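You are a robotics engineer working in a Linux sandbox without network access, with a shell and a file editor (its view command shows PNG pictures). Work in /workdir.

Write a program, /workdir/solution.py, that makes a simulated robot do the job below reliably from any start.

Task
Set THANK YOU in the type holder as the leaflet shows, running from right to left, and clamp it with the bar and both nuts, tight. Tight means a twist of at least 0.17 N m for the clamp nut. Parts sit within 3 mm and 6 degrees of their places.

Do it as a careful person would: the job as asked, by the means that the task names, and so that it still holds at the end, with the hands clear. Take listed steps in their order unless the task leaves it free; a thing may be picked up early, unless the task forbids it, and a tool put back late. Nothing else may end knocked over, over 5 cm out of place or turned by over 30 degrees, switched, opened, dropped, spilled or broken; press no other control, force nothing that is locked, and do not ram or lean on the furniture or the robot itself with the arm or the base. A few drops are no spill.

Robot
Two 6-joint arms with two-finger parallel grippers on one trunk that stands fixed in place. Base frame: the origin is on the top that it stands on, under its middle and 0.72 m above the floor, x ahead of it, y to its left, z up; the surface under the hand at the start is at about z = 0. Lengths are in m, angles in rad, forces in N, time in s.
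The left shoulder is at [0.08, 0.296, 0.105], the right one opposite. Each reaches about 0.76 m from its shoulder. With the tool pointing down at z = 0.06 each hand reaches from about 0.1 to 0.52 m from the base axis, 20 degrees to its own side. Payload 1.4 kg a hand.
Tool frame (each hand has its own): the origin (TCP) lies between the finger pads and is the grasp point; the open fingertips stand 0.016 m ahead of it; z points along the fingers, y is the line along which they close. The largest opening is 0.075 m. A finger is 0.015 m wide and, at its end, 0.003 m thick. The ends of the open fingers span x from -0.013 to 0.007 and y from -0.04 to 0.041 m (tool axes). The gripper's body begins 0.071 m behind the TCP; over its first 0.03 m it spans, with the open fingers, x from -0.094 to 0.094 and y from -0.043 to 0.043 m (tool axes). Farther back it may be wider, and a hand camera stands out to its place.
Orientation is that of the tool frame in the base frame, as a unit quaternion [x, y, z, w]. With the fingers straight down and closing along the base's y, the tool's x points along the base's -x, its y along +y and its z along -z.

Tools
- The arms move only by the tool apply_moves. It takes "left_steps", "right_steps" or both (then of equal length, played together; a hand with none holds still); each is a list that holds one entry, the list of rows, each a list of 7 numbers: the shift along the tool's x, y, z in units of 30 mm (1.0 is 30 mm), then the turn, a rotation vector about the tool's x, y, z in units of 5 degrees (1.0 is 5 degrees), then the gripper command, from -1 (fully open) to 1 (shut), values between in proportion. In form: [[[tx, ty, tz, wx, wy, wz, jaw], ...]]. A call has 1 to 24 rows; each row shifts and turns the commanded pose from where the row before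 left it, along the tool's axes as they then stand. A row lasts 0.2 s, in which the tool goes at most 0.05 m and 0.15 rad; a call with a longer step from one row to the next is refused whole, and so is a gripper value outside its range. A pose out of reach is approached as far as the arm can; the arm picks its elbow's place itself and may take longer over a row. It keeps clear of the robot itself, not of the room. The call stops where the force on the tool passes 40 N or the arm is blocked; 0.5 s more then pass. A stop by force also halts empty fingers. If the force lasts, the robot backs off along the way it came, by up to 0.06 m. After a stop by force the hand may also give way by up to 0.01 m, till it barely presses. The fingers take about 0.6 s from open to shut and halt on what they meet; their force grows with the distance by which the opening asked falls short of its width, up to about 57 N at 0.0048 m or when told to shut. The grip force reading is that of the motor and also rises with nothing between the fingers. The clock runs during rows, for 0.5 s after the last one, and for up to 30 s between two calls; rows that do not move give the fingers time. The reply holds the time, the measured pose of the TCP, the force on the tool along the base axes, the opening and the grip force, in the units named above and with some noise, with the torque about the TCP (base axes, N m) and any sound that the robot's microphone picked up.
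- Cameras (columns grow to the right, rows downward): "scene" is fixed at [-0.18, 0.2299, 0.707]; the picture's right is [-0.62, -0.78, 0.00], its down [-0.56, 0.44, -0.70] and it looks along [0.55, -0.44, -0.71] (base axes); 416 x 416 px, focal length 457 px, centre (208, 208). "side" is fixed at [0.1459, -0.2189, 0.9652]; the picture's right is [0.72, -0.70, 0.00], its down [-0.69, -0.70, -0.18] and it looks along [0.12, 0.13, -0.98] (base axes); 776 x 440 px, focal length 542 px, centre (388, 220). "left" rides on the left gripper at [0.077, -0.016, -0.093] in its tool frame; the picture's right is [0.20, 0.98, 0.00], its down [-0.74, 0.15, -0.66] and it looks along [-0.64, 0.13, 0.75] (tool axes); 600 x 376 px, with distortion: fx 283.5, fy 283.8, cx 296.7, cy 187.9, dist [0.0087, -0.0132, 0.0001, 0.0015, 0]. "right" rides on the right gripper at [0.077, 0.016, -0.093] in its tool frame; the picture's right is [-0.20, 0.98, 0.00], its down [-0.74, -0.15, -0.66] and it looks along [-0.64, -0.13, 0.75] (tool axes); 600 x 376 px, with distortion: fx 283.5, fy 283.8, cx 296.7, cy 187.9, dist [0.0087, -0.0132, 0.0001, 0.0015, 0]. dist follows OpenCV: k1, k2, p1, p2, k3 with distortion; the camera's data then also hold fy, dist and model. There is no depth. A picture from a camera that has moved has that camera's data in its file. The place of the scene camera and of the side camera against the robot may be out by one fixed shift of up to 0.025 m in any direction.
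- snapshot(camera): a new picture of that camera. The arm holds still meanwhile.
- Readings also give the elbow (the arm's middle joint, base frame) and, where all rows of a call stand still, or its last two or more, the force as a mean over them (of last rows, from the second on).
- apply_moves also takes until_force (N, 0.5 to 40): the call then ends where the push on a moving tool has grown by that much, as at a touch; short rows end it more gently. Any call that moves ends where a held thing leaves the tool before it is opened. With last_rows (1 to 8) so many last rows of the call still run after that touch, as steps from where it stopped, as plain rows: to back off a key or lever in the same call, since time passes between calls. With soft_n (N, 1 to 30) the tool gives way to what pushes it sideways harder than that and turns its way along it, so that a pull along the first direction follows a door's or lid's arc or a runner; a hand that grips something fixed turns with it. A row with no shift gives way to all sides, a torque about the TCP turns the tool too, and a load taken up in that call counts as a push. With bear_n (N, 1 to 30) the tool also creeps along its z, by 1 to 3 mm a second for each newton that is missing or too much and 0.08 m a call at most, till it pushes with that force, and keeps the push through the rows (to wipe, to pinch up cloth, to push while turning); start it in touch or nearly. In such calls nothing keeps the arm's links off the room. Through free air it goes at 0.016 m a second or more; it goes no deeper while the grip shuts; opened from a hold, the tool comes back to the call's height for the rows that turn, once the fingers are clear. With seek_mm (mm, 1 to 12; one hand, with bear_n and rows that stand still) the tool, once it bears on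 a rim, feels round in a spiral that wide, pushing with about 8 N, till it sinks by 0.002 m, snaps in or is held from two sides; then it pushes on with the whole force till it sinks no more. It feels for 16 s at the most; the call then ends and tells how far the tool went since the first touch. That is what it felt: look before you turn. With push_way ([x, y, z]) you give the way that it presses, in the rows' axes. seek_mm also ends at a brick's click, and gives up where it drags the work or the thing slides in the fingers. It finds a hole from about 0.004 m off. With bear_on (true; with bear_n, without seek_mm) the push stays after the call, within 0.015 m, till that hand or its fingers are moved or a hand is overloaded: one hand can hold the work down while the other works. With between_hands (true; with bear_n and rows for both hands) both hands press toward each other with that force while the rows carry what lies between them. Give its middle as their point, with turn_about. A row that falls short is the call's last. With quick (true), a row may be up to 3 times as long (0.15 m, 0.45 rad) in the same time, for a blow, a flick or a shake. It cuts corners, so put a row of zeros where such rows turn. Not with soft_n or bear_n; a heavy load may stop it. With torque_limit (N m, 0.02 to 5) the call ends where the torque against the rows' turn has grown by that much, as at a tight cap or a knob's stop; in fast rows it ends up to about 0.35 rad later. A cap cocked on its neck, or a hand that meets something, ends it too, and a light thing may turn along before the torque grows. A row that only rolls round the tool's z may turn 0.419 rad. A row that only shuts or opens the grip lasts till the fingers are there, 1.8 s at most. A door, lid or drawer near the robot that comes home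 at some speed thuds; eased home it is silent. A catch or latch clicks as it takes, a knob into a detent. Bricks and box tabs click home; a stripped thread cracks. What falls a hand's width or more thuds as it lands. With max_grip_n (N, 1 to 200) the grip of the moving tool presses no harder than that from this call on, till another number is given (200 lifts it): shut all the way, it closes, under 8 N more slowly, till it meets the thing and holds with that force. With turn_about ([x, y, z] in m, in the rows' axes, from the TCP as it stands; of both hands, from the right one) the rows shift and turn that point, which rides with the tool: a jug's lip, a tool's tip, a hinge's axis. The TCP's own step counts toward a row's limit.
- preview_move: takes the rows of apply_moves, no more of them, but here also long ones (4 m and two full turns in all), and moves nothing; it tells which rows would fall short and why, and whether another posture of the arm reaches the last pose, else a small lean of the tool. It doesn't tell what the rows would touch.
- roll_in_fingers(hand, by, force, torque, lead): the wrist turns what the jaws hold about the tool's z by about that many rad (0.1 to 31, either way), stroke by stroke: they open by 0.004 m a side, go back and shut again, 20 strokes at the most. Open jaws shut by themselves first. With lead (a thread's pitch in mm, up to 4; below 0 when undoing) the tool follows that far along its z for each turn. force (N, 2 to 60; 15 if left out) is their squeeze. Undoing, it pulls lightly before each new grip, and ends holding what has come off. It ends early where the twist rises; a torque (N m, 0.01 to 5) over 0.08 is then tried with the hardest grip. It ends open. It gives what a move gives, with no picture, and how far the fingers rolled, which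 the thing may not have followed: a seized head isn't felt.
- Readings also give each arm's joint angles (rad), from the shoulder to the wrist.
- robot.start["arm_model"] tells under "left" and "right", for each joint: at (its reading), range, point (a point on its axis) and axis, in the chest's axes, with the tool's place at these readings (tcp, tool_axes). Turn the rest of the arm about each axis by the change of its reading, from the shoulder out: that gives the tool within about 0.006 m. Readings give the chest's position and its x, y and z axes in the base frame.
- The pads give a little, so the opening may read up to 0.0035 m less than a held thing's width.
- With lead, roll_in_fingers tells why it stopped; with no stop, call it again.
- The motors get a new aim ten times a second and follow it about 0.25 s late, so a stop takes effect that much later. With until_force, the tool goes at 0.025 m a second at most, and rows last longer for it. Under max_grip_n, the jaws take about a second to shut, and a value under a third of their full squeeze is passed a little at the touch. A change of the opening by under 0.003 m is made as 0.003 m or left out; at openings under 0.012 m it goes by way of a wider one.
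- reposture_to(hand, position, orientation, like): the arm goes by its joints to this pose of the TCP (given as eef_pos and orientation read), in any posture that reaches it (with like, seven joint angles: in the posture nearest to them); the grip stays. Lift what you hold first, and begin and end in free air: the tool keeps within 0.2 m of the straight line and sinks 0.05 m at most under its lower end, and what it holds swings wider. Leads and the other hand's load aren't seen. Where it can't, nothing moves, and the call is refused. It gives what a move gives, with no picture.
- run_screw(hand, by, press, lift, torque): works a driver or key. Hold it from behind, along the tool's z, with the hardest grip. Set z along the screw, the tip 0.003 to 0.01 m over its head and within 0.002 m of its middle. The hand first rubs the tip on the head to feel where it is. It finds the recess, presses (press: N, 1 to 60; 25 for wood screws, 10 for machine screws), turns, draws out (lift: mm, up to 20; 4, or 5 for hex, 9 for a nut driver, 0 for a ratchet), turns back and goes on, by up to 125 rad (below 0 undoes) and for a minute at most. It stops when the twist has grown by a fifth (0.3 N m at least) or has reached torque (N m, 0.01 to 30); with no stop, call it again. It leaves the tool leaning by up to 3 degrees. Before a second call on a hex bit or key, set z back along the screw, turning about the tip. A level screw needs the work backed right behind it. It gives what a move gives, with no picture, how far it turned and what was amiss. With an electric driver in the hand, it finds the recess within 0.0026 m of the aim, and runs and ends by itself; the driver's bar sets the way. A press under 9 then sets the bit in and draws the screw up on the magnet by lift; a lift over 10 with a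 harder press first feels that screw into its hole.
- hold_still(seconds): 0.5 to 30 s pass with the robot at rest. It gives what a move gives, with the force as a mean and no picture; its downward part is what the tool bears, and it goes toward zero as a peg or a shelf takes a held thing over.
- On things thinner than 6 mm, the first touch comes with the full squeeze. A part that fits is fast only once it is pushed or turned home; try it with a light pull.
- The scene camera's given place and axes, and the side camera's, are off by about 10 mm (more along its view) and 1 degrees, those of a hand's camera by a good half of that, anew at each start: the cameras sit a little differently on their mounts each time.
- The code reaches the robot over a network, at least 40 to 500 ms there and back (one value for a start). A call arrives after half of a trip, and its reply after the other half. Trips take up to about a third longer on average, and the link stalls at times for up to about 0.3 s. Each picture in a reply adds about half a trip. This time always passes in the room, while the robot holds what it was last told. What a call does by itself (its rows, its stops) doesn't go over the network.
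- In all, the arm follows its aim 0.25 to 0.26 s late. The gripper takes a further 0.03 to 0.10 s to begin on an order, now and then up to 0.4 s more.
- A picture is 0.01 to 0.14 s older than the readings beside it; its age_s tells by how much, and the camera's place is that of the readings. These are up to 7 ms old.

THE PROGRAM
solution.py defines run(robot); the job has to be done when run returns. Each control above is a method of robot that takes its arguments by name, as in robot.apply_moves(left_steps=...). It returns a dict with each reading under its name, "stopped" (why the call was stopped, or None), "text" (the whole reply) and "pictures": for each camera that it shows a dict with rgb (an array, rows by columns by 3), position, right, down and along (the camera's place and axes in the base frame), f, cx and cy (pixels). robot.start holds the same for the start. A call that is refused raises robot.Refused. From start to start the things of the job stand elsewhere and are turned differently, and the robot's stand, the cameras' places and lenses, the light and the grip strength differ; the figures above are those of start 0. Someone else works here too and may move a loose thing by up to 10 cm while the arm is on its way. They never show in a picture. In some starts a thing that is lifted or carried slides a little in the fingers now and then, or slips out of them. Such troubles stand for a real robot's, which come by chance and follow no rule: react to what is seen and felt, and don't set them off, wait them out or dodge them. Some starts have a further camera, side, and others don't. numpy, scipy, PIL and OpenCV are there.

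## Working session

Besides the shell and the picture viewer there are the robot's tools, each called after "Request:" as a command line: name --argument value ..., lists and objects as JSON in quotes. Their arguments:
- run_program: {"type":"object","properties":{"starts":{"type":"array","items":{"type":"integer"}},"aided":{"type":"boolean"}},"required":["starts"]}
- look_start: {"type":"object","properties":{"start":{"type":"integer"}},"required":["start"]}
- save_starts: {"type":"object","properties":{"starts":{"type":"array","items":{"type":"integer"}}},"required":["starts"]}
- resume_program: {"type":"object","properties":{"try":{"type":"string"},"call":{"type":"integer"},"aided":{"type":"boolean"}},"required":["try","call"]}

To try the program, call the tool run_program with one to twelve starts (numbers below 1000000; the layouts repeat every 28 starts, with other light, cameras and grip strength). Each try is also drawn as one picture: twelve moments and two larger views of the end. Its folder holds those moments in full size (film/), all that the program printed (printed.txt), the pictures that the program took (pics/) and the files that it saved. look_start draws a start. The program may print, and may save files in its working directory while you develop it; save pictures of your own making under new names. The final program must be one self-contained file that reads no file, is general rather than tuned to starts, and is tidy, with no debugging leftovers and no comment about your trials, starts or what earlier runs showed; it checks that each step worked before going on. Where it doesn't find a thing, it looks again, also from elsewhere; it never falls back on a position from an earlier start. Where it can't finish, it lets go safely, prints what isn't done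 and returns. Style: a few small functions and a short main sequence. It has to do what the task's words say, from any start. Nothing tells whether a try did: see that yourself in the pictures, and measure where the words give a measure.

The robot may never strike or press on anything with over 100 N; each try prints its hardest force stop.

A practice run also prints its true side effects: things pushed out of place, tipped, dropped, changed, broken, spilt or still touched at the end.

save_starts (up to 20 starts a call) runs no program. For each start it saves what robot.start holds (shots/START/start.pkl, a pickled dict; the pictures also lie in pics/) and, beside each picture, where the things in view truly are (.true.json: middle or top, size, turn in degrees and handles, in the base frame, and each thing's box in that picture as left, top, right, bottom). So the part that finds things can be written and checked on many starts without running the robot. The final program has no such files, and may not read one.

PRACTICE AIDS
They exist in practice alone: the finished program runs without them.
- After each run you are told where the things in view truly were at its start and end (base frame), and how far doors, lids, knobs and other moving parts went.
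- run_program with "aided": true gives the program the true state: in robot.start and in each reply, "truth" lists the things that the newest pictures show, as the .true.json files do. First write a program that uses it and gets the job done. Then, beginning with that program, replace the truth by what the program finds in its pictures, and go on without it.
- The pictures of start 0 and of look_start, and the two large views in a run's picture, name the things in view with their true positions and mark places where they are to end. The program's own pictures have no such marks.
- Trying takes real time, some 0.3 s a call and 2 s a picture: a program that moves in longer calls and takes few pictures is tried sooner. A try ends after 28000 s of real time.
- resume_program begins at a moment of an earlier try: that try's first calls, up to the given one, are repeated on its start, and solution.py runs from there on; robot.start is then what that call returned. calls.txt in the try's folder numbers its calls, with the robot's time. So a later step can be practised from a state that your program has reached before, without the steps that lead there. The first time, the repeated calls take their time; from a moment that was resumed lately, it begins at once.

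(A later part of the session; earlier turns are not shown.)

```bash
cd /workdir; cat src/c_arm.py src/d_motion.py
```

```text
# ---------------------------------------------------------------- the arm

BAND = DEG * np.array([.35, 1.1, .8, .78, .78, .65])
PLAY = DEG * np.array([.16, .05, .03, .09, .14, .06])
LEADS, JERK = np.outer([-1, 1], BAND + PLAY), .2 * DEG
SOME_JOINTS = grid(*[(0, 1)] * 6)[1:]
SPREAD = np.ravel([[.025, .025, .008, .015, .015, .03],  # the base's pose
                   [.02, .02, .02, .06, .06, .06],  # the joints' offsets
                   [.0008] * 6,  # their play
                   [.001, .001, .001, .003, .003, .003],  # the hand's pose on the wrist
                   [.012, .012, .006, .012, .012, .012],  # the drift of the outstretched arm
                   [.0012] * 6])  # the joints' passing errors
NO_DRIFT = np.zeros(6)
KNUCKLES = MM * np.array([(80, 21, -106, 56), (61, 15, -123, 59), (-12, 27, -55, 70), (-12, -27, -55, 70),
                          (-77, 29, -66, 62), (-77, -29, -66, 62)])  # points of the hand and the room that they need


def strayed(joints, drift):
    """How the arm departs from its model as the elbow straightens."""
    step = drift / (1 + (joints[..., 2:3] / .65) ** 4)
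    return frame(step[..., 3:], step[..., :3])


class Chain:
    """The nominal kinematics of an arm in the robot's frame."""

    def __init__(self, start, side):
        model, chest = start['arm_model'][side], np.array(start['chest position'])
        self.rest, self.limits, points, axes = (np.delete(np.array(model[key], float), 2, 0)
                                                for key in ('at', 'range', 'point', 'axis'))
        self.points, self.axes = points + chest, unit(axes)
        self.home = from_axes(model['tool_axes'][0], model['tool_axes'][2], model['tcp'] + chest)

    def links(self, joints):
        turns = frame(self.axes * (joints - self.rest)[..., None]) @ frame(place=-self.points)
        turns[..., :3, 3] += self.points
        return np.stack(list(itertools.accumulate(np.moveaxis(turns, -3, 0), np.matmul)), -3)

    def forward(self, joints):
        return self.links(joints)[..., -1, :, :] @ self.home

    def room(self, joints):
        """How far the joints stay from their limits, and the hand from the upper arm, a centimetre counting as 0.1 rad."""
        links = self.links(joints)
        points = carry(inv(links[..., 1, :, :]) @ links[..., -1, :, :] @ self.home, KNUCKLES[:, :3]) - self.points[1]
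        bone = unit(self.points[2] - self.points[1])
        clearance = np.linalg.norm(points - np.maximum(0, points @ bone)[..., None] * bone, axis=-1) - KNUCKLES[:, 3]
        return np.concatenate([joints - self.limits[:, 0] - [0, 0, .25, 0, .3, 0], self.limits[:, 1] - joints, 10 * clearance], -1).min(-1)

    def inverse(self, goals, seed=None, drift=NO_DRIFT):
        """The joint angles that come nearest to tool poses."""
        if seed is None:
            out = goals[..., :3, 3] - .19 * goals[..., :3, 2] - .044 * goals[..., :3, 0] - self.points[0]
            seed = [0, .2, 1.5, 1.2, 1.57, 0] + np.arctan2(out[..., 1:2], out[..., :1]) * self.axes[0, 2] * np.eye(6)[0]
            near = inv(self.forward(seed)) @ goals
            seed[..., 5] = np.arctan2(near[..., 1, 0], near[..., 0, 0]) * np.sign(self.axes[5] @ self.home[:3, 2])
        joints = np.broadcast_to(seed, goals.shape[:-2] + (6,))
        for _ in range(14):
            links = self.links(joints)
            pose = links[..., -1, :, :] @ self.home
            miss = gap(goals, strayed(joints, drift) @ pose)
            if np.abs(miss).max(initial=0) < 1e-6:
                break
            axes = (links[..., :3, :3] @ self.axes[..., None])[..., 0]
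            slope = twist_rows(axes, carry(links, self.points[:, None])[..., 0, :], pose[..., None, :3, 3])[..., [3, 4, 5, 0, 1, 2]]
            step = np.linalg.solve(slope @ slope.swapaxes(-1, -2) + 1e-5 * np.eye(6), slope @ miss[..., None])[..., 0]
            joints = joints + step * .5 / np.maximum(.5, np.abs(step).max(-1, keepdims=True))
        return joints


class Arm:
    """An arm with its camera, calibrated in the holder's frame as it goes."""

    def __init__(self, robot, side, holder):
        self.robot, self.side, self.chain = robot, side, Chain(robot.start, side)
        self.base, self.state, self.doubt = inv(holder), 0 * SPREAD, np.diag(SPREAD ** 2)
        self.nominal = self.mount = inv(self.chain.home) @ View(robot.start['pictures'][side]).read
        self.reply, self.joints, self.lag = robot.start, self.chain.rest, np.zeros(6)
        self.aim, self.seen, self.opening, self.adrift = self.chain.rest, self.chain.rest, OPEN, True
        self.leads, self.walls = LEADS, []

    def reading(self, name):
        return np.array(self.reply[f'{self.side}_{name}'])

    @property
    def width(self):
        return float(self.reading('gripper_width'))

    def ends(self, state):
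        return nudge(self.base, state[..., :6]), frame(state[..., 21:24], state[..., 18:21])

    def bend(self, state, lag):
        """The links' angles less the motors'."""
        return state[..., 6:12] + state[..., 30:] - lag * (PLAY + state[..., 12:18])

    def tool_at(self, joints, lag=0, state=None):
        state = self.state if state is None else state
        (base, flange), angles = self.ends(state), joints + self.bend(state, lag)
        return base @ strayed(angles, state[..., 24:30]) @ self.chain.forward(angles) @ flange

    @property
    def tool(self):
        return self.tool_at(self.joints, self.lag)

    def solve(self, tools, seed=None):
        """Motor angles for true tool poses, and their room to the limits (negative: no solution)."""
        base, flange = self.ends(self.state)
        joints = self.chain.inverse(inv(base) @ tools @ inv(flange), seed, self.state[24:30]) - self.bend(self.state, 0)
        miss = np.abs(gap(self.tool_at(joints), tools)).max(-1)
        return joints, np.where(miss < 1e-4, self.chain.room(joints), -1)

    def track(self, joints):
        self.lag = np.clip(self.lag + (joints - self.joints) / PLAY, -1, 1)
        self.joints = joints

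    def call(self, name, **arguments):
        try:
            self.reply = getattr(self.robot, name)(**arguments)
        except self.robot.Refused as refusal:
            raise Trouble(f'a move is refused ({refusal})') from None
        self.track(np.delete(self.reading('joint angles'), 2))

    def rows(self, aims):
        """The rows of a move that takes the motors' aims through the given angles."""
        poses = self.chain.forward(np.vstack([self.aim, aims]))
        rows = gap(inv(poses[:-1]) @ poses[1:], np.eye(4)) / np.repeat([.03, 5 * DEG], 3)
        return np.c_[rows, np.full(len(rows), 1 - 2 * self.opening / OPEN)]

    def between(self, aims, pace=1.):
        """Joint angles a row apart, on straight lines through the given ones."""
        steps = []
        for a, b in itertools.pairwise([self.aim, *aims]):
            probe = self.chain.forward(np.linspace(a, b, 17))
            speed = np.linalg.norm(gap(probe[1:], probe[:-1]).reshape(16, 2, 3), axis=2) / [.045, .14]
            steps += list(np.linspace(a, b, int(16 * speed.max() / pace) + 2)[1:])
        return steps

    def allows(self, goals, then=()):
        """Whether the arm can go through the postures, and then to some near ones, without meeting the robot."""
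        self.anchor()
        steps = self.between(goals)
        rows = self.rows([part[-1] for part in np.array_split(steps, min(24 - len(then), len(steps)))] + list(then))
        with contextlib.suppress(self.robot.Refused):
            return 'every row is in reach' in self.robot.preview_move(**{f'{self.side}_steps': [rows.tolist()]})['text']
        return False

    def play(self, aims, pace=1., **options):
        """Send the motors' aims through the given angles and let the arm settle."""
        rows = self.rows(self.between(aims, pace) + 3 * [aims[-1]])
        for part in np.array_split(rows, -(-len(rows) // 24)):
            self.call('apply_moves', **{f'{self.side}_steps': [part.tolist()]}, **options)
            cut = self.reply['stopped'] or next((key for key in self.reply if 'out of reach' in key), None)
            if cut:
                self.aim, self.adrift = self.joints, True
                raise Trouble(cut)
        self.aim = aims[-1]

    def grip(self, opening, force=200):
        """Work the fingers. The arm may relax meanwhile, so its commanded pose is not known afterwards."""
        self.anchor()
        self.opening = opening
        with contextlib.suppress(Trouble):
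            self.play([self.aim], max_grip_n=force)
        self.aim, self.adrift = self.joints, True

    def jump(self, joints):
        """Go to a posture by the joints, if that can be done."""
        pose = self.chain.forward(joints)
        with contextlib.suppress(Trouble):
            self.call('reposture_to', hand=self.side, position=pose[:3, 3].tolist(), like=np.insert(joints, 2, 0).tolist(),
                      orientation=Rotation.from_matrix(pose[:3, :3]).as_quat().tolist())
            self.aim, self.adrift = joints, False

    def anchor(self):
        """After a call was cut short, make the commanded pose known again."""
        if self.adrift:
            self.jump(self.joints)

    @property
    def posture(self):
        """The joint angles, less the play that the last move has taken up."""
        return self.joints + self.bend(self.state, self.lag) - self.bend(self.state, 0)

    def swing(self, *goals, free=True, **options):
        """Move through postures, leading each motor by its friction; moves in free air tell how much that is."""
        self.anchor()
        aims, lead = [], self.aim - self.posture
        for a, b in itertools.pairwise([self.posture, *goals]):
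            ways = np.array([a - b, b - a]) > .05 * DEG
            lead, before = np.select(ways, self.leads, lead), lead
            aims += [a + lead, b + lead][int(np.all(lead == before)):]
        self.play(aims, **options)
        if free:
            lesson = (.25 * ways + .2 * ways.any(0)) * np.clip(b - self.posture, -.8 * DEG, .8 * DEG)
            self.leads = np.clip(LEADS + .98 * (self.leads - LEADS) + lesson, LEADS - 1.3 * DEG, LEADS + 1.3 * DEG)

    def postures(self, tools):
        joints, room = self.solve(np.asarray(tools), self.joints)
        if np.any(room < 0):
            raise Trouble('a pose is out of reach')
        return joints

    def follow(self, *tools):
        """Go gently through tool poses at which the hand may touch something."""
        self.swing(*self.postures(tools), free=False, pace=.3)

    def slopes(self, posture):
        """How the tool moves with each joint."""
        return gap(self.tool_at(posture + 1e-5 * np.eye(6)), self.tool_at(posture)) / 1e-5

    def reach(self, tool, leeway, patience=3):
        """Bring the tool near a pose in free air. The joints jerk, so as few as possible do the correcting."""
        self.swing(self.postures(tool))
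        for tries in range(patience + 8):
            print('  miss', gap(self.tool, tool) * np.repeat([1000, 57.3], 3))  #DEV
            miss = gap(tool, self.tool) / leeway
            if np.linalg.norm(miss) < 1 + .3 * max(0, tries - patience):
                break
            slopes = self.slopes(self.posture) / leeway * SOME_JOINTS[..., None]
            steps = np.linalg.solve(slopes @ slopes.swapaxes(1, 2) + np.eye(6) / (3 * DEG) ** 2, slopes @ miss[:, None])
            left = ((miss - (steps * slopes).sum(1)) ** 2).sum(1) + ((slopes * JERK) ** 2).sum((1, 2))
            self.swing(self.posture + steps[left.argmin(), :, 0])

    def snapshot(self):
        view = View(self.robot.snapshot(camera=self.side)['pictures'][self.side], self.width)
        self.track(self.chain.inverse(view.read @ inv(self.nominal), self.joints))
        view.joints, view.lag, view.mount = self.joints, self.lag, self.mount
        return view

    def predict(self, view):
        """Set a view's pose from the calibration; gives that pose's slope by the calibration's terms."""
        poses = self.tool_at(view.joints, view.lag, self.state + 1e-6 * np.eye(37, 36, -1)) @ self.mount
        view.pose, view.mount = poses[0], self.mount
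        return gap(poses[1:], poses[0]).T / 1e-6

    def locate(self, view):
        """Fit a view to the mat and the holder, and learn from it if enough of their edges are found."""
        keep = np.r_[np.ones(30), np.full(6, np.exp(-np.abs(view.joints - self.seen).max() / .3 - .1))]
        self.state, self.seen = self.state * keep, view.joints
        self.doubt = self.doubt * np.outer(keep, keep) + np.diag((1 - keep ** 2) * SPREAD ** 2)
        slope = self.predict(view)
        stiffness = inv(slope @ self.doubt @ slope.T + np.diag(np.repeat([.1 * MM, .0003], 3) ** 2))
        expected, fits = view.pose, []
        for reaches, trust in (((6, 2.5), 1), ((20, 11, 6, 2.5), .1), ((50, 35, 20, 11, 6, 2.5), .005)):
            support, information = align(view, expected, trust * stiffness, reaches)
            fits.append((support - .04 * len(fits), view.pose, information + (1 - trust) * stiffness))
            if support > .56:
                break
        view.support, view.pose, information = max(fits, key=lambda fit: fit[0])
        if view.support < LOCATED:
            view.pose = expected
            return view
        view.note = 1 - np.argmax([fit[0] for fit in fits]), gap(view.pose, expected)  #DEV
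        gain = self.doubt @ slope.T @ stiffness
        self.state = self.state + gain @ gap(view.pose, expected)
        self.doubt = self.doubt - gain @ (inv(stiffness) - inv(information)) @ gain.T
        return view

    def anneal(self, views, state):
        """Fit the calibration to some views, from a first guess. Gives the share of edges found, and the result."""
        stiffness, self.state = np.diag(SPREAD ** -2), state
        for reach in (90, 70, 50, 35, 25, 16, 11, 8, 5, 4):
            found = []
            for view in views:
                slope = self.predict(view)
                rows, places, strengths = landmarks(view, reach)
                found.append((rows @ slope, places, strengths))
            step, _, support = settle(*map(np.concatenate, zip(*found)), np.geomspace(reach / 2, reach / 4, 4), stiffness,
                                      -stiffness @ self.state, .1)
            self.state = self.state + step
        return support.mean(), self.state

    def calibrate(self, views):
        """Find the camera's mount, the arm's base and the joints' offsets from a few views of the mat."""
        self.mount = find_mount(views, self.nominal)
        guesses = np.vstack([0 * SPREAD, *[side * np.diag(SPREAD)[[0, 1, 9]] for side in (1, -1)]])
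        fits = [self.anneal(views, guess) for guess in guesses]
        print(np.array([fit[0] for fit in fits]))  #DEV
        self.state = max(fits, key=lambda fit: fit[0])[1]
        if np.median([self.locate(view).support for view in views]) < LOCATED:
            raise Trouble('the mat is not recognised')


# ---------------------------------------------------------------- moving and looking

SAFE_Z = .062
RESTS = [box((x - .004, x + .004), (.095, .145), (MAT_Z, .018)) for x in (-.07, .07)]
STUD_X, STUD_Y, STUD_Z = (.104, -.104), -.022, .042
STUDS = [box((x - .003, x + .003), (STUD_Y - .003, STUD_Y + .003), (HOLDER_Z, STUD_Z)) for x in STUD_X]
WRIST = [box((-.01, .105), (-.005, .04), (-.135, -.088)), box((-.09, 0), (-.045, .045), (-.27, -.105))]


def down(yaw, pitch=0., roll=0.):
    """Tool poses with the fingers down and the camera looking along a heading."""
    yaw, pitch, roll = (np.asarray(angle)[..., None] for angle in (yaw, pitch, roll))
    return frame(yaw * EZ) @ np.diag([-1., 1, -1, 1]) @ frame(pitch * EY) @ frame(roll * EX)


def lifted(tools, height):
    """Tool poses drawn upward, in the plane of the fingers."""
    closing = tools[..., :3, 1]
    return shifted(tools, unit(EZ - closing * closing[..., 2:]) * height)


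def leaflet(left=-.33, right=.3):
    return Solid([(x, y, z) for x in (left, right) for y, z in ((.209, 0), (.4, .265), (.42, 0))])


def furniture(arm):
    """The robot's pole and the arm's own foot."""
    base, foot = arm.ends(arm.state)[0], arm.chain.points[0] * (1 - EZ)
    ring = heading(np.arange(12) * np.pi / 6)
    return [Solid(carry(base, np.vstack([ring * radius, ring * radius + height * EZ]) + place))
            for place, radius, height in ((0, .055, .045), (0, .043, .12), (0, .028, .8), (foot, .045, .15))]


def hull(arm, load=()):
    """Points that span the hand and its load, in the tool frame."""
    return np.vstack([solid.corners for solid in hand_solids(max(arm.opening, arm.width)) + WRIST] + list(load))


def aloft(arm, tools, load=(), height=SAFE_Z):
    """Whether the hand and its load are above all parts and off the tall things."""
    points = carry(tools, hull(arm, load))
    return (points[..., 2].min(-1) > height) & np.all([solid.distance(points).min(-1) > .008 for solid in arm.walls], 0)


def raised(arm, joints, load=()):
    """The nearest posture above the given one from which the arm can travel."""
    tool = arm.tool_at(joints)
    rise = max(0, SAFE_Z + .01 - carry(tool, hull(arm, load))[:, 2].min())
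    out = unit((tool[:3, 3] - carry(arm.base, arm.chain.points)[0]) * (1 - EZ))
    steps = [np.r_[rise * EZ, np.cross(out, EZ) * lean] for lean in np.arange(0, 25, 3) * DEG]
    options, room = arm.solve(nudge(np.tile(tool, (len(steps), 1, 1)), np.array(steps)), joints)
    return options[np.argmax(np.minimum(room, .02))] if room.max() > 0 else joints


def route(arm, goal, load=(), then=()):
    """Postures that lead to a goal over all that lies on the table; none if it or those after it can't be reached."""
    start, end = raised(arm, arm.joints, load), raised(arm, goal, load)
    middle = arm.solve(shifted(down(np.pi / 2), [0, -.03, .13]))[0]
    for blend in (0, .25, .5, .75, 1):
        vias = [np.r_[(posture + blend * (middle - posture))[:5], posture[5]] for posture in (start, end)]
        way = [start, *vias, end]
        path = np.concatenate([np.linspace(a, b, 12)[1:-1] for a, b in itertools.pairwise(way) if np.any(a != b)] + [vias])
        if (blend == 1 or aloft(arm, arm.tool_at(path), load, SAFE_Z - .008).all()) and arm.allows([*way, goal], then):
            return [*way, goal]
    return []


def approach(arm, tools, height, load=()):
    """Travel to a height over the first of some tool poses that the arm can come down to; gives its index."""
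    for margin, (index, tool) in itertools.product((1.4, .5), enumerate(tools)):
        (hover, low), room = arm.solve(np.stack([lifted(tool, height), tool]))
        about = low + margin * BAND * np.sign(low - hover) * hadamard(8)[:, 1:7]
        if room.min() > 0 and (way := route(arm, hover, load, about)):
            arm.swing(*way)
            return index
    raise Trouble('there is no way to a pose')


def viewpoints(arm, targets, distance, step):
    """Postures from which the camera sees one of the targets just ahead of the fingers."""
    turns = down(*(grid(np.arange(0, 360, step), [-18, 5, 28], [-25, 0, 25]) * DEG).T)
    rays = [(-.42, 0, .91)] + [(-.5, side, 1.03) for side in (-.4, 0, .4)] * (len(targets) < 5)
    spots = arm.mount[:3, 3] + distance * np.array(rays)
    tools = (frame(place=targets)[:, None, None] @ turns[:, None] @ frame(place=-spots)).reshape(-1, 4, 4)
    tools = tools[aloft(arm, tools, height=.05)]
    joints, room = arm.solve(tools)
    return joints[room > .06], tools[room > .06]


def choose_views(arm, targets, cells, distance, count, known=()):
    """Postures that show the cells well and from different sides, in a short order."""
    joints, tools = viewpoints(arm, targets, distance, 20 if len(targets) < 5 else 40)
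    if not len(joints):
        return []
    lens = View(arm.robot.start['pictures'][arm.side])
    lens.pose, lens.mount = arm.mount, arm.mount

    def worth(tool):
        pixels = lens.project(carry(inv(tool), cells))
        rays = cells - (tool @ arm.mount)[..., None, :3, 3]
        sharp = np.minimum(1, distance / np.linalg.norm(rays, axis=-1)) ** 3 * -unit(rays)[..., 2]
        return sharp * lens.sample(cv2.erode(lens.field('free'), np.ones((25, 25)), borderValue=0), pixels), unit(rays)

    def served(gains, rays, gain, ray):
        return gains * (1 - gain * (.45 + .55 * np.exp(-np.linalg.norm(rays - ray, axis=-1) / .5)))

    gains, rays = worth(tools)
    gains *= (1 - .8 * (1 + tools[:, 2, 2]))[:, None]
    for view in known:
        gains = served(gains, rays, *worth(view.tool))
    chosen, order = [], [arm.joints]
    for _ in range(min(count, len(joints))):
        best = (gains.sum(1) / (1 + .1 * np.abs(joints - arm.joints).max(1))).argmax()
        gains = served(gains, rays, *worth(tools[best]))
        chosen.append(joints[best])
    while chosen:
        order.append(chosen.pop(np.argmin(np.abs((chosen - order[-1]) * [3, 3, 3, 1, 1, 1]).max(1))))
    return order[1:]


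def look(arm):
    return arm.locate(arm.snapshot())


def take_views(arm, postures):
    views = []
    for posture in postures:
        with contextlib.suppress(Trouble):
            if way := route(arm, posture):
                arm.swing(*way)
                views.append(look(arm))
    if len(views) < 2:
        raise Trouble('the arm gets to no place to look from')
    return views


def park(arm):
    """Draw the idle hand out sideways if it is behind the leaflet; then lean its arm back and turn it away."""
    x, y, _ = arm.tool[:3, 3]
    joints = arm.solve(shifted(arm.tool, min(0, -.43 - x) * (y > .3) * EX), arm.joints)[0]
    for turn, lean in (joints[:2], (joints[0], -.8), (-.8, -.8), (-1.4, -.3)):
        arm.jump(np.r_[turn, lean, joints[2:]])


def prepare(robot):
    """Park the left arm and calibrate the right one over the mat."""
    pictures = robot.start['pictures']
    holder = find_mat([pictures[name] for name in ('scene', 'side') if name in pictures])
    park(Arm(robot, 'left', holder))
    arm, views = Arm(robot, 'right', holder), []
    for x, y, yaw in ((.17, -.07, 90), (.1, -.02, 30), (-.05, -.02, 20), (-.12, -.07, 90), (-.1, .04, 165), (.08, .01, 130)):
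        joints, room = arm.solve(shifted(down(yaw * DEG + np.array([0, -.3, .3, -.6])), [x, y, .12]))
        with contextlib.suppress(Trouble):
            if room.max() > .03:
                arm.swing(joints[np.argmax(room > .03)])
                views.append(arm.snapshot())
    arm.calibrate(views)
    arm.walls = [leaflet(), *furniture(arm)]
    return arm, views
```

```bash
cd /workdir; cat src/e_parts.py
```

```text
# ---------------------------------------------------------------- the parts and their recognition

def arc(x, y, a, b, turn=(0, 360)):
    return (heading(np.linspace(*turn, 13) * DEG)[:, :2] * (a, b) + (x, y)).tolist()


WIDTHS = dict(T=13, H=14.7, A=15.6, N=14.8, K=13.8, Y=13.6, O=16, U=14.3)
STROKES = dict(T=[[(-1, 1), (1, 1)], [(0, 1), (0, -1)]], H=[[(-1, -1), (-1, 1)], [(1, -1), (1, 1)], [(-1, 0), (1, 0)]],
               A=[[(-1, -1), (0, 1), (1, -1)], [(-.6, -.35), (.6, -.35)]], N=[[(-1, 1), (-1, -1), (1, 1), (1, -1)]],
               K=[[(1, -1), (1, 1)], [(-1, 1), (1, -.2)], [(-1, -1), (.35, .15)]], O=[arc(0, 0, 1, 1)],
               Y=[[(-1, 1), (0, 0), (1, 1)], [(0, 0), (0, -1)]], U=[[(-1, 1), *arc(0, -.28, 1, .72, (180, 360)), (1, 1)]])
FACE = grid(np.arange(-6, 6.1, .75), np.arange(-5.25, 10.6, .75), [22.3]) * MM
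UPRIGHT, ON_SIDE, ON_END = [np.zeros(3)], [90 * DEG * EY, -90 * DEG * EY], [-90 * DEG * EX, 180 * DEG * EY, 114 * DEG * EX]


class Shape:
    """A part's solids, its edges and the turns in which it can rest. The origin is under its middle."""

    def __init__(self, name, solids, lines, rests, step=2 * MM, marks=()):
        self.name, self.solids, self.rests = name, solids, frame(rests)
        self.edges, self.step = np.vstack([along(lines, step), *[along([line], .6 * MM) for line in marks]]), step
        self.corners = np.vstack([solid.corners for solid in solids])
        self.middle = EZ * self.corners[:, 2].max() / 2

    def shown(self, poses, view):
        """Which edge points the part itself doesn't hide."""
        eye = carry(inv(poses), view.eye[None])[..., 0, :]
        return ~np.any([solid.hides(self.edges[:, 0], eye, -.2 * MM) for solid in self.solids], 0)


def circle(x, z, radius, corners=16):
    return heading(np.linspace(0, 2 * np.pi, corners + 1)) * radius + [x, 0, z]


def type_shape(name, width, height):
    half, foot = width / 2, 9.2
    profile = [(-11.5, 0), (11.5, 0), (11.5, height), (-6.5, height), (-6.5, foot), (-11.5, foot), (-11.5, 0)]
    lines = [[(x, y, max(z, .6)) for y, z in profile] for x in (-half, half)]
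    lines += list(np.swapaxes(lines, 0, 1)[:-1])
    solids = [Solid(MM * grid((-half, half), y, z)) for y, z in (((-6.5, 11.5), (0, height)), ((-11.5, 11.5), (0, foot)))]
    image = np.zeros((300, 300), np.uint8)
    for stroke in STROKES.get(name, ()):
        cv2.polylines(image, [((np.array(stroke) * (half - 2.4, 6.35) + (15, 17.6)) * 10).round().astype(np.int32)], False, 1, 29)
    for contour in cv2.findContours(image, cv2.RETR_LIST, cv2.CHAIN_APPROX_NONE)[0]:
        lines.append([(x / 10 - 15, y / 10 - 15, 22.3) for x, y in (*contour[::16, 0], contour[0, 0])])
    shape = Shape(name, solids, [np.array(line) * MM for line in lines], UPRIGHT + ON_SIDE + ON_END)
    shape.width, shape.height = width * MM, height * MM
    shape.glyph = blur(image.astype(np.float32), 5)[tuple((FACE[:, 1::-1] / MM * 10 + 150).round().astype(int).T)]
    return shape


LETTERS = {name: type_shape(name, width, 21.2) for name, width in WIDTHS.items()}
UNREAD = [type_shape('unread letter', width, 21.2) for width in (14.4, 13.2, 15.8)]
SPACER = type_shape('spacer', 10, 20)
NUT_RADIUS = .0122
NUT = Shape('nut', [Solid(np.vstack([circle(0, z, NUT_RADIUS, 12)[1:] for z in (0, .008)]))],
            [circle(0, .008, NUT_RADIUS), circle(0, .0005, NUT_RADIUS), circle(0, .008, .003, 8)], UPRIGHT)
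BAR = Shape('bar', [box((-.116, .116), (-.012, .012), (0, .004)), box((-.05, .05), (-.003, .003), (0, .012))],
            [outline((-.116, .116), (-.012, .012), z) for z in (0, .004)] + [outline((-.05, .05), (-.003, .003), z) for z in (.004, .0118)] +
            [circle(x, z, .0034, 8) for x in (-.104, .104) for z in (0, .004)], UPRIGHT + [138 * DEG * EX, -138 * DEG * EX], 4 * MM,
            [[(x, -.0025, z), (x, .0025, z)] for x in (-.05, .05) for z in (.004, .0118)])


class Part:
    """A shape at a pose, with the amount and the share of its edges that were seen there."""

    def __init__(self, shape, pose, score=0., support=0.):
        self.shape, self.pose, self.score, self.support = shape, pose, score, support

    @property
    def middle(self):
        return carry(self.pose, self.shape.middle[None])[0]

    @property
    def solids(self):
        return [solid.moved(self.pose) for solid in self.shape.solids]


def ground(points):
    """The height of the table, the mat or the holder under points."""
    def within(x, y):
        return (points[..., 0] > x[0]) & (points[..., 0] < x[1]) & (points[..., 1] > y[0]) & (points[..., 1] < y[1])
    return np.select([within(SLOT_X, SLOT_Y), within(HOLDER_X, HOLDER_Y), within(MAT_X, MAT_Y)], [SLOT_Z, HOLDER_Z, MAT_Z])


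def sight(shape, poses, view, solids):
    """A shape's edge points and directions for each pose, and how much each counts in a view. The slot's edges don't."""
    points, directions = carry(poses, shape.edges[:, 0]), shape.edges[:, 1] @ poses[..., :3, :3].swapaxes(-1, -2)
    own = (np.abs(SLOT.distance(points * (1 - EZ))) > 1.5 * MM) | (points[..., 2] > HOLDER_Z + 2.5 * MM) | (HOLDER not in solids)
    length = np.minimum(view.normals(points, directions)[2] * shape.step / 3, 1)
    return points, directions, length * own * shape.shown(poses, view) * view.sees(points, solids)


def refine(shape, poses, views, solids, spread, reaches=(4, 2.5, 2)):
    """Fit poses of a shape to the edges in some views; gives them as parts, the best first."""
    centring = frame(place=shape.middle)
    start = poses = poses @ centring
    stiffness = np.diag(np.asarray(spread, float) ** -2)
    for reach in reaches:
        found = []
        for view in views:
            points, directions, weights = sight(shape, poses @ inv(centring), view, solids)
            lever, places, strengths = view.hits('edges', points, directions, reach)
            found.append((twist_rows(lever, points, poses[:, None, :3, 3]), places, strengths, weights))
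        rows, places, strengths, weights = (np.concatenate(column, 1) for column in zip(*found))
        step, _, support = settle(rows, places, strengths, np.geomspace(reach / 2, .7, 4), stiffness, gap(start, poses) @ stiffness, .4 * weights)
        poses = nudge(poses, step)
    if shape is NUT:
        poses = from_axes(start[:, :3, 0], poses[:, :3, 2], poses[:, :3, 3])
    scores, shares = ((support - .35) * weights).sum(1), (support * weights).sum(1) / (weights.sum(1) + 1)
    return sorted(map(Part, [shape] * len(poses), poses @ inv(centring), scores, shares), key=lambda part: -part.score)


def grounded(shape, turns, place):
    """Turned poses of a shape, with their middle over a place and their lowest corner on it."""
    shift = place - carry(turns, shape.middle[None])[..., 0, :]
    shift[..., 2] = place[2] - carry(turns, shape.corners)[..., 2].min(-1)
    return shifted(turns, shift)


def resting_poses(shape, place):
    """The ways a shape can stand or lie about a place, or lean there on the mat's edge."""
    yaws = frame(np.arange(0, 360 if shape is not NUT else 1, 10)[:, None] * DEG * EZ)
    turns = (yaws @ shape.rests[:, None]).reshape(-1, 4, 4)
    around = heading(np.arange(4) * np.pi / 2)
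    options = [(turns, level) for level in set(ground(place + .014 * around))]
    for out in around:
        level = ground(place + np.outer([.004, .016], out)).min()
        if level < ground(place - np.outer([.013, .026], out)).max():
            options += [(frame(np.cross(EZ, out) * tilt * DEG) @ turns[:3 * len(yaws)], level) for tilt in (18, 29, 40)]
    return np.concatenate([grounded(shape, turns, np.r_[place[:2], level]) for turns, level in options])


def distinct(poses, costs, count):
    """The indices of the cheapest poses that differ clearly from one another."""
    best, order = [], np.argsort(costs)[:np.isfinite(costs).sum()]
    while len(best) < count and len(order):
        best.append(order[0])
        order = order[np.linalg.norm(gap(poses[order], poses[order[0]]) / np.repeat([.006, .2], 3), axis=1) > 1]
    return best


def agreement(shape, poses, shifts, view):
    """For each pose and shift, how well a shape's edges agree with a view."""
    points, directions = carry(poses, shape.edges[:, 0]), shape.edges[:, 1] @ poses[:, :3, :3].swapaxes(-1, -2)
    pixels, normal, scale = view.normals(points, directions)
    weights = np.minimum(scale * shape.step / 3, 1) * shape.shown(poses, view)
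    middle = points.mean((0, 1))
    moves = (view.project(middle + shifts) - view.project(middle)).astype(np.float32)
    values = view.sample(view.field('rough'), pixels.astype(np.float32)[:, None] + moves[:, None])
    wanted = (doubled(normal) * weights[..., None]).astype(np.float32).reshape(len(poses), -1, 1)
    return (values.reshape(len(poses), len(shifts), -1) @ wanted)[..., 0] - .15 * weights.sum(1, keepdims=True)


def search(shape, poses, shifts, views, count):
    """The poses, each at its best shift, that agree best with the views."""
    scores = np.vstack([sum(agreement(shape, batch, shifts, view) for view in views)
                        for batch in np.array_split(poses, len(poses) * len(shifts) // 4400 + 1)])
    best = distinct(poses, -scores.max(1), count)
    return shifted(poses[best], shifts[scores[best].argmax(1)])


def read(part, views, solids):
    """How well each glyph agrees with a letter's face."""
    points = carry(part.pose, FACE + grid([-.7, 0, .7], [-.7, 0, .7], [0])[:, None] * MM)
    glyphs = unit(np.array([shape.glyph - shape.glyph.mean() for shape in LETTERS.values()]))
    total, weights = 0, .15
    for view in views:
        weight = max(0, unit(view.eye - points[4, 0]) @ part.pose[:3, 2] - .2) * view.sees(points[4], solids).mean() ** 4
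        face = view.sample(view.rgb[..., 1], view.project(points)).astype(float)
        total = total + weight * (unit(face - face.mean(1, keepdims=True)) @ glyphs.T).max(0)
        weights += weight
    return total / weights


def nearest_views(views, place, solids, count=4):
    """The closest views that show the whole of a small part, from different sides."""
    probe = place + grid([-.01, .01], [-.01, .01], [0])
    views = [view for view in views if view.sees(probe).all() and view.sees(probe + .006 * EZ, solids).mean() > .4]
    chosen = []
    while views and len(chosen) < count:
        rays = np.array([view.eye - place for view in views])
        alike = sum(np.exp(-np.linalg.norm(unit(rays) - unit(view.eye - place), axis=1) / .4) for view in chosen)
        hidden = np.array([1 - view.sees(probe, solids).mean() for view in views])
        chosen.append(views.pop(np.argmin(np.linalg.norm(rays, axis=1) * (1 + .5 * alike + 2 * hidden))))
    return chosen


LEVEL = [.004, .004, .0004, .01, .01, .15]
LOOSE = [.004, .004, .002, .12, .12, .15]


def bedded(part, views, solids):
    """A part set exactly on level ground if it nearly is; one that is sunk into the ground or floats counts for less."""
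    shape, place = part.shape, part.middle
    ups = shape.rests[:, 2, :3]
    up = part.pose[:3, :3] @ ups[np.argmax(ups @ part.pose[2, :3])]
    corners = carry(part.pose, shape.corners)
    level = ground(place)
    if up[2] > np.cos(11 * DEG) and abs(corners[:, 2].min() - level) < 4.5 * MM:
        pose = grounded(shape, frame(np.cross(up, EZ)) @ part.pose, np.r_[place[:2], level])
        flat = refine(shape, pose[None], views, solids, LEVEL, (2.5, 2))[0]
        if flat.score > .72 * part.score:
            flat.score = max(flat.score, part.score)
            return flat
    core = place + .8 * (corners - place)
    sunk, afloat = (ground(core) - core[:, 2]).max(), (corners[:, 2] - ground(corners)).min()
    part.score *= np.clip(1 - sunk / .004, .3, 1) * np.clip(1.25 - afloat / .006, .6, 1)
    return part


def colour_fits(part, views):
    """Letters are of brass; the other parts are grey."""
    points = part.middle + grid(*[[-.003, 0, .003]] * 3)
    _, green, blue = np.log(np.vstack([view.sample(view.rgb, view.project(points)) for view in views]) + 8.).T
    return (np.median(green - blue) > .22) != (part.shape in (NUT, SPACER))


def recognise(place, shifts, views, solids):
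    """The small part that best explains the views at some shifts from a place."""
    parts = []
    for shape in (NUT, SPACER, UNREAD[0]):
        poses = search(shape, resting_poses(shape, place), shifts, views[:3], 4 if shape is NUT else 12)
        parts += [part for part in refine(shape, poses, views, solids, LOOSE, (3, 2)) if colour_fits(part, views)]
    for rank, part in enumerate([part for part in parts if part.shape in UNREAD]):
        match = read(part, views, solids)
        for shape in [list(LETTERS.values())[match.argmax()]] if match.max() > .4 else UNREAD[1:] * (rank < 3):
            parts += refine(shape, part.pose[None], views, solids, LOOSE, (2.5, 2))
    parts = [bedded(part, views, solids) for part in sorted(parts, key=lambda part: -part.score)[:6]]
    return max(parts, key=lambda part: part.score, default=Part(SPACER, frame(place=place)))


CELLS = grid(np.arange(-.42, .42, .002), np.arange(-.3, .25, .002), [0]).reshape(420, -1, 3)
CELLS[..., 2] = blur(np.where(ground(CELLS) > 0, .018, .008), 2)


def mosaic(views):
    """The mean logarithmic colour of the table's cells, and how well they are seen."""
    total, counts = 0, 0
    for view in views:
        pixels = view.project(CELLS)
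        good = view.sample(view.field('free'), pixels) * (np.linalg.norm(CELLS - view.eye, axis=2) < .36)
        total, counts = total + good[..., None] * np.log(view.sample(view.rgb, pixels) + 5.), counts + good
    return total / (counts[..., None] + 1e-9), counts


def strangeness(colours, seen):
    """How far each cell's hue is from any blend of the mat's and the table's."""
    hues = colours[..., [0, 2]] - colours[..., 1:2]
    mat, table = (hues[seen & (ground(CELLS) == level)] for level in (MAT_Z, 0))
    if min(len(mat), len(table)) < 100:
        return np.zeros(seen.shape)
    mat, table = np.median(mat, 0), np.median(table, 0)
    blend = np.clip((hues - mat) @ (table - mat) / np.sum((table - mat) ** 2), -.3, 1.3)
    return np.linalg.norm(hues - mat - blend[..., None] * (table - mat), axis=2) * seen


def clutter(views, solids):
    """A map of the table that is high where the views show edges that the solids don't explain."""
    total, counts = 0, 0
    for view in views:
        known = view.field('free').copy()
        for solid in solids:
            cv2.fillConvexPoly(known, cv2.convexHull(view.project(solid.corners).round().astype(np.int32)), 0)
        for line in (outline(MAT_X, MAT_Y, z) for z in (0, MAT_Z)):
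            cv2.polylines(known, [view.project(along([line], .01)[:, 0]).round().astype(np.int32)], True, 0, 3)
        pixels = view.project(CELLS)
        valid = view.sample(cv2.erode(known, np.ones((5, 5))), pixels)
        edges = view.sample(np.clip(np.linalg.norm(view.field('edges'), axis=2) - .8, 0, 1), pixels)
        cover = blur(valid, 3)
        good = (cover > .4) & (np.linalg.norm(CELLS - view.eye, axis=2) < .36)
        total, counts = total + good * np.log(blur(edges * valid, 3) / (cover + .05) + .02), counts + good
    return blur(np.exp((total + .5 * np.log(.02)) / (counts + .5)), 1)


def suspects(views, solids, walls):
    """Places where something unknown seems to lie, the most striking first."""
    colours, counts = mosaic(views)
    bare = np.all([solid.distance(CELLS * (1 - EZ) + solid.corners[:, 2].mean() * EZ) > .002 for solid in solids], 0)
    bare &= np.all([solid.distance(CELLS) > .006 for solid in walls], 0)
    strange = np.minimum(strangeness(colours, counts > .9), .35) * bare
    values = (clutter(views, solids) + 1.2 * np.maximum(0, blur(strange, 2.5) - blur(strange, 9))) * bare
    found = (values == cv2.dilate(values, np.ones((9, 9)))) & (values > .07)
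    suspects.values = values  #DEV
    return CELLS[found][np.argsort(-values[found])]


def find_leaflet(views):
    """The leaflet is the stretch behind the mat that doesn't look like the table."""
    colours, counts = mosaic(views)
    band = CELLS[0, :, 1] > .225
    strange = ((np.minimum(strangeness(colours, counts > .9), .2) - .1) * (counts > .9))[:, band].mean(1)
    middle = CELLS[np.convolve(strange, np.ones(210), 'same').argmax(), 0, 0]
    return leaflet(middle - .215, middle + .215)


def fit_bar(middle, views, solids):
    """The best fit of the bar about a guess of its middle's pose: first its roll and height, then its lengthwise place."""
    cover = [view.sees(carry(middle, BAR.edges[:, 0])).sum() / np.linalg.norm(view.eye - middle[:3, 3]) for view in views]
    views = [views[i] for i in np.argsort(cover)[-6:]]
    rolls = grid([0], [0], [-.005, .001, .007], DEG * np.array([0, 15, -15, 30, -30, 138, -138]), [0], [0])
    near = grid([0], [-.003, 0, .003], [-.004, 0, .004], [-.17, 0, .17], [0], [0])
    lengthwise = np.outer(np.arange(-3, 4) * .004, np.eye(6)[0])
    for steps, reaches in ((rolls, (9, 6, 4, 2.5)), (near, (4, 2.5, 2)), (lengthwise, (4, 2.5, 2))):
        poses = middle @ frame(steps[:, 3:], steps[:, :3]) @ frame(place=-BAR.middle)
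        bar = refine(BAR, poses, views, solids, [.02, .02, .008, .1, .1, .1], reaches)[0]
        middle = bar.pose @ frame(place=BAR.middle)
    return bar


def find_bar(views, solids, walls):
    """The bar is a long dark strip with brighter ground on both sides."""
    colours, counts = mosaic(views)
    seen = (counts > .9) & (ground(CELLS) != SLOT_Z) & np.all([solid.distance(CELLS) > 0 for solid in walls], 0)
    dark = np.clip(np.median(colours[seen & (ground(CELLS) == MAT_Z), 1]) - colours[..., 1], 0, .6) * seen
    best, yaws = np.zeros((2,) + dark.shape)
    for yaw in np.arange(0, 180, 2) * DEG:
        x, y, _ = np.abs(grid(np.arange(-66, 67), np.arange(-66, 67), [0]) * .002 @ frame(yaw * EZ)[:3, :3]).T
        strip = np.select([(x < .116) & (y < .011), (x < .13) & (y < .024)], [1., -.6])
        match = cv2.filter2D(dark, -1, strip.reshape(133, 133), borderType=cv2.BORDER_CONSTANT)
        yaws, best = np.where(match > best, yaw, yaws), np.maximum(match, best)
    bars = []
    for _ in range(3):
        guess = frame(yaws.flat[best.argmax()] * EZ, CELLS.reshape(-1, 3)[best.argmax()])
        best[box((-.13, .13), (-.025, .025), (-1, 1)).moved(guess).distance(CELLS) < 0] = 0
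        bars.append(fit_bar(guess, views, solids))
    print('bars', [(bar.middle * 1000, round(bar.score)) for bar in bars])  #DEV
    return max(bars, key=lambda bar: bar.score)
```

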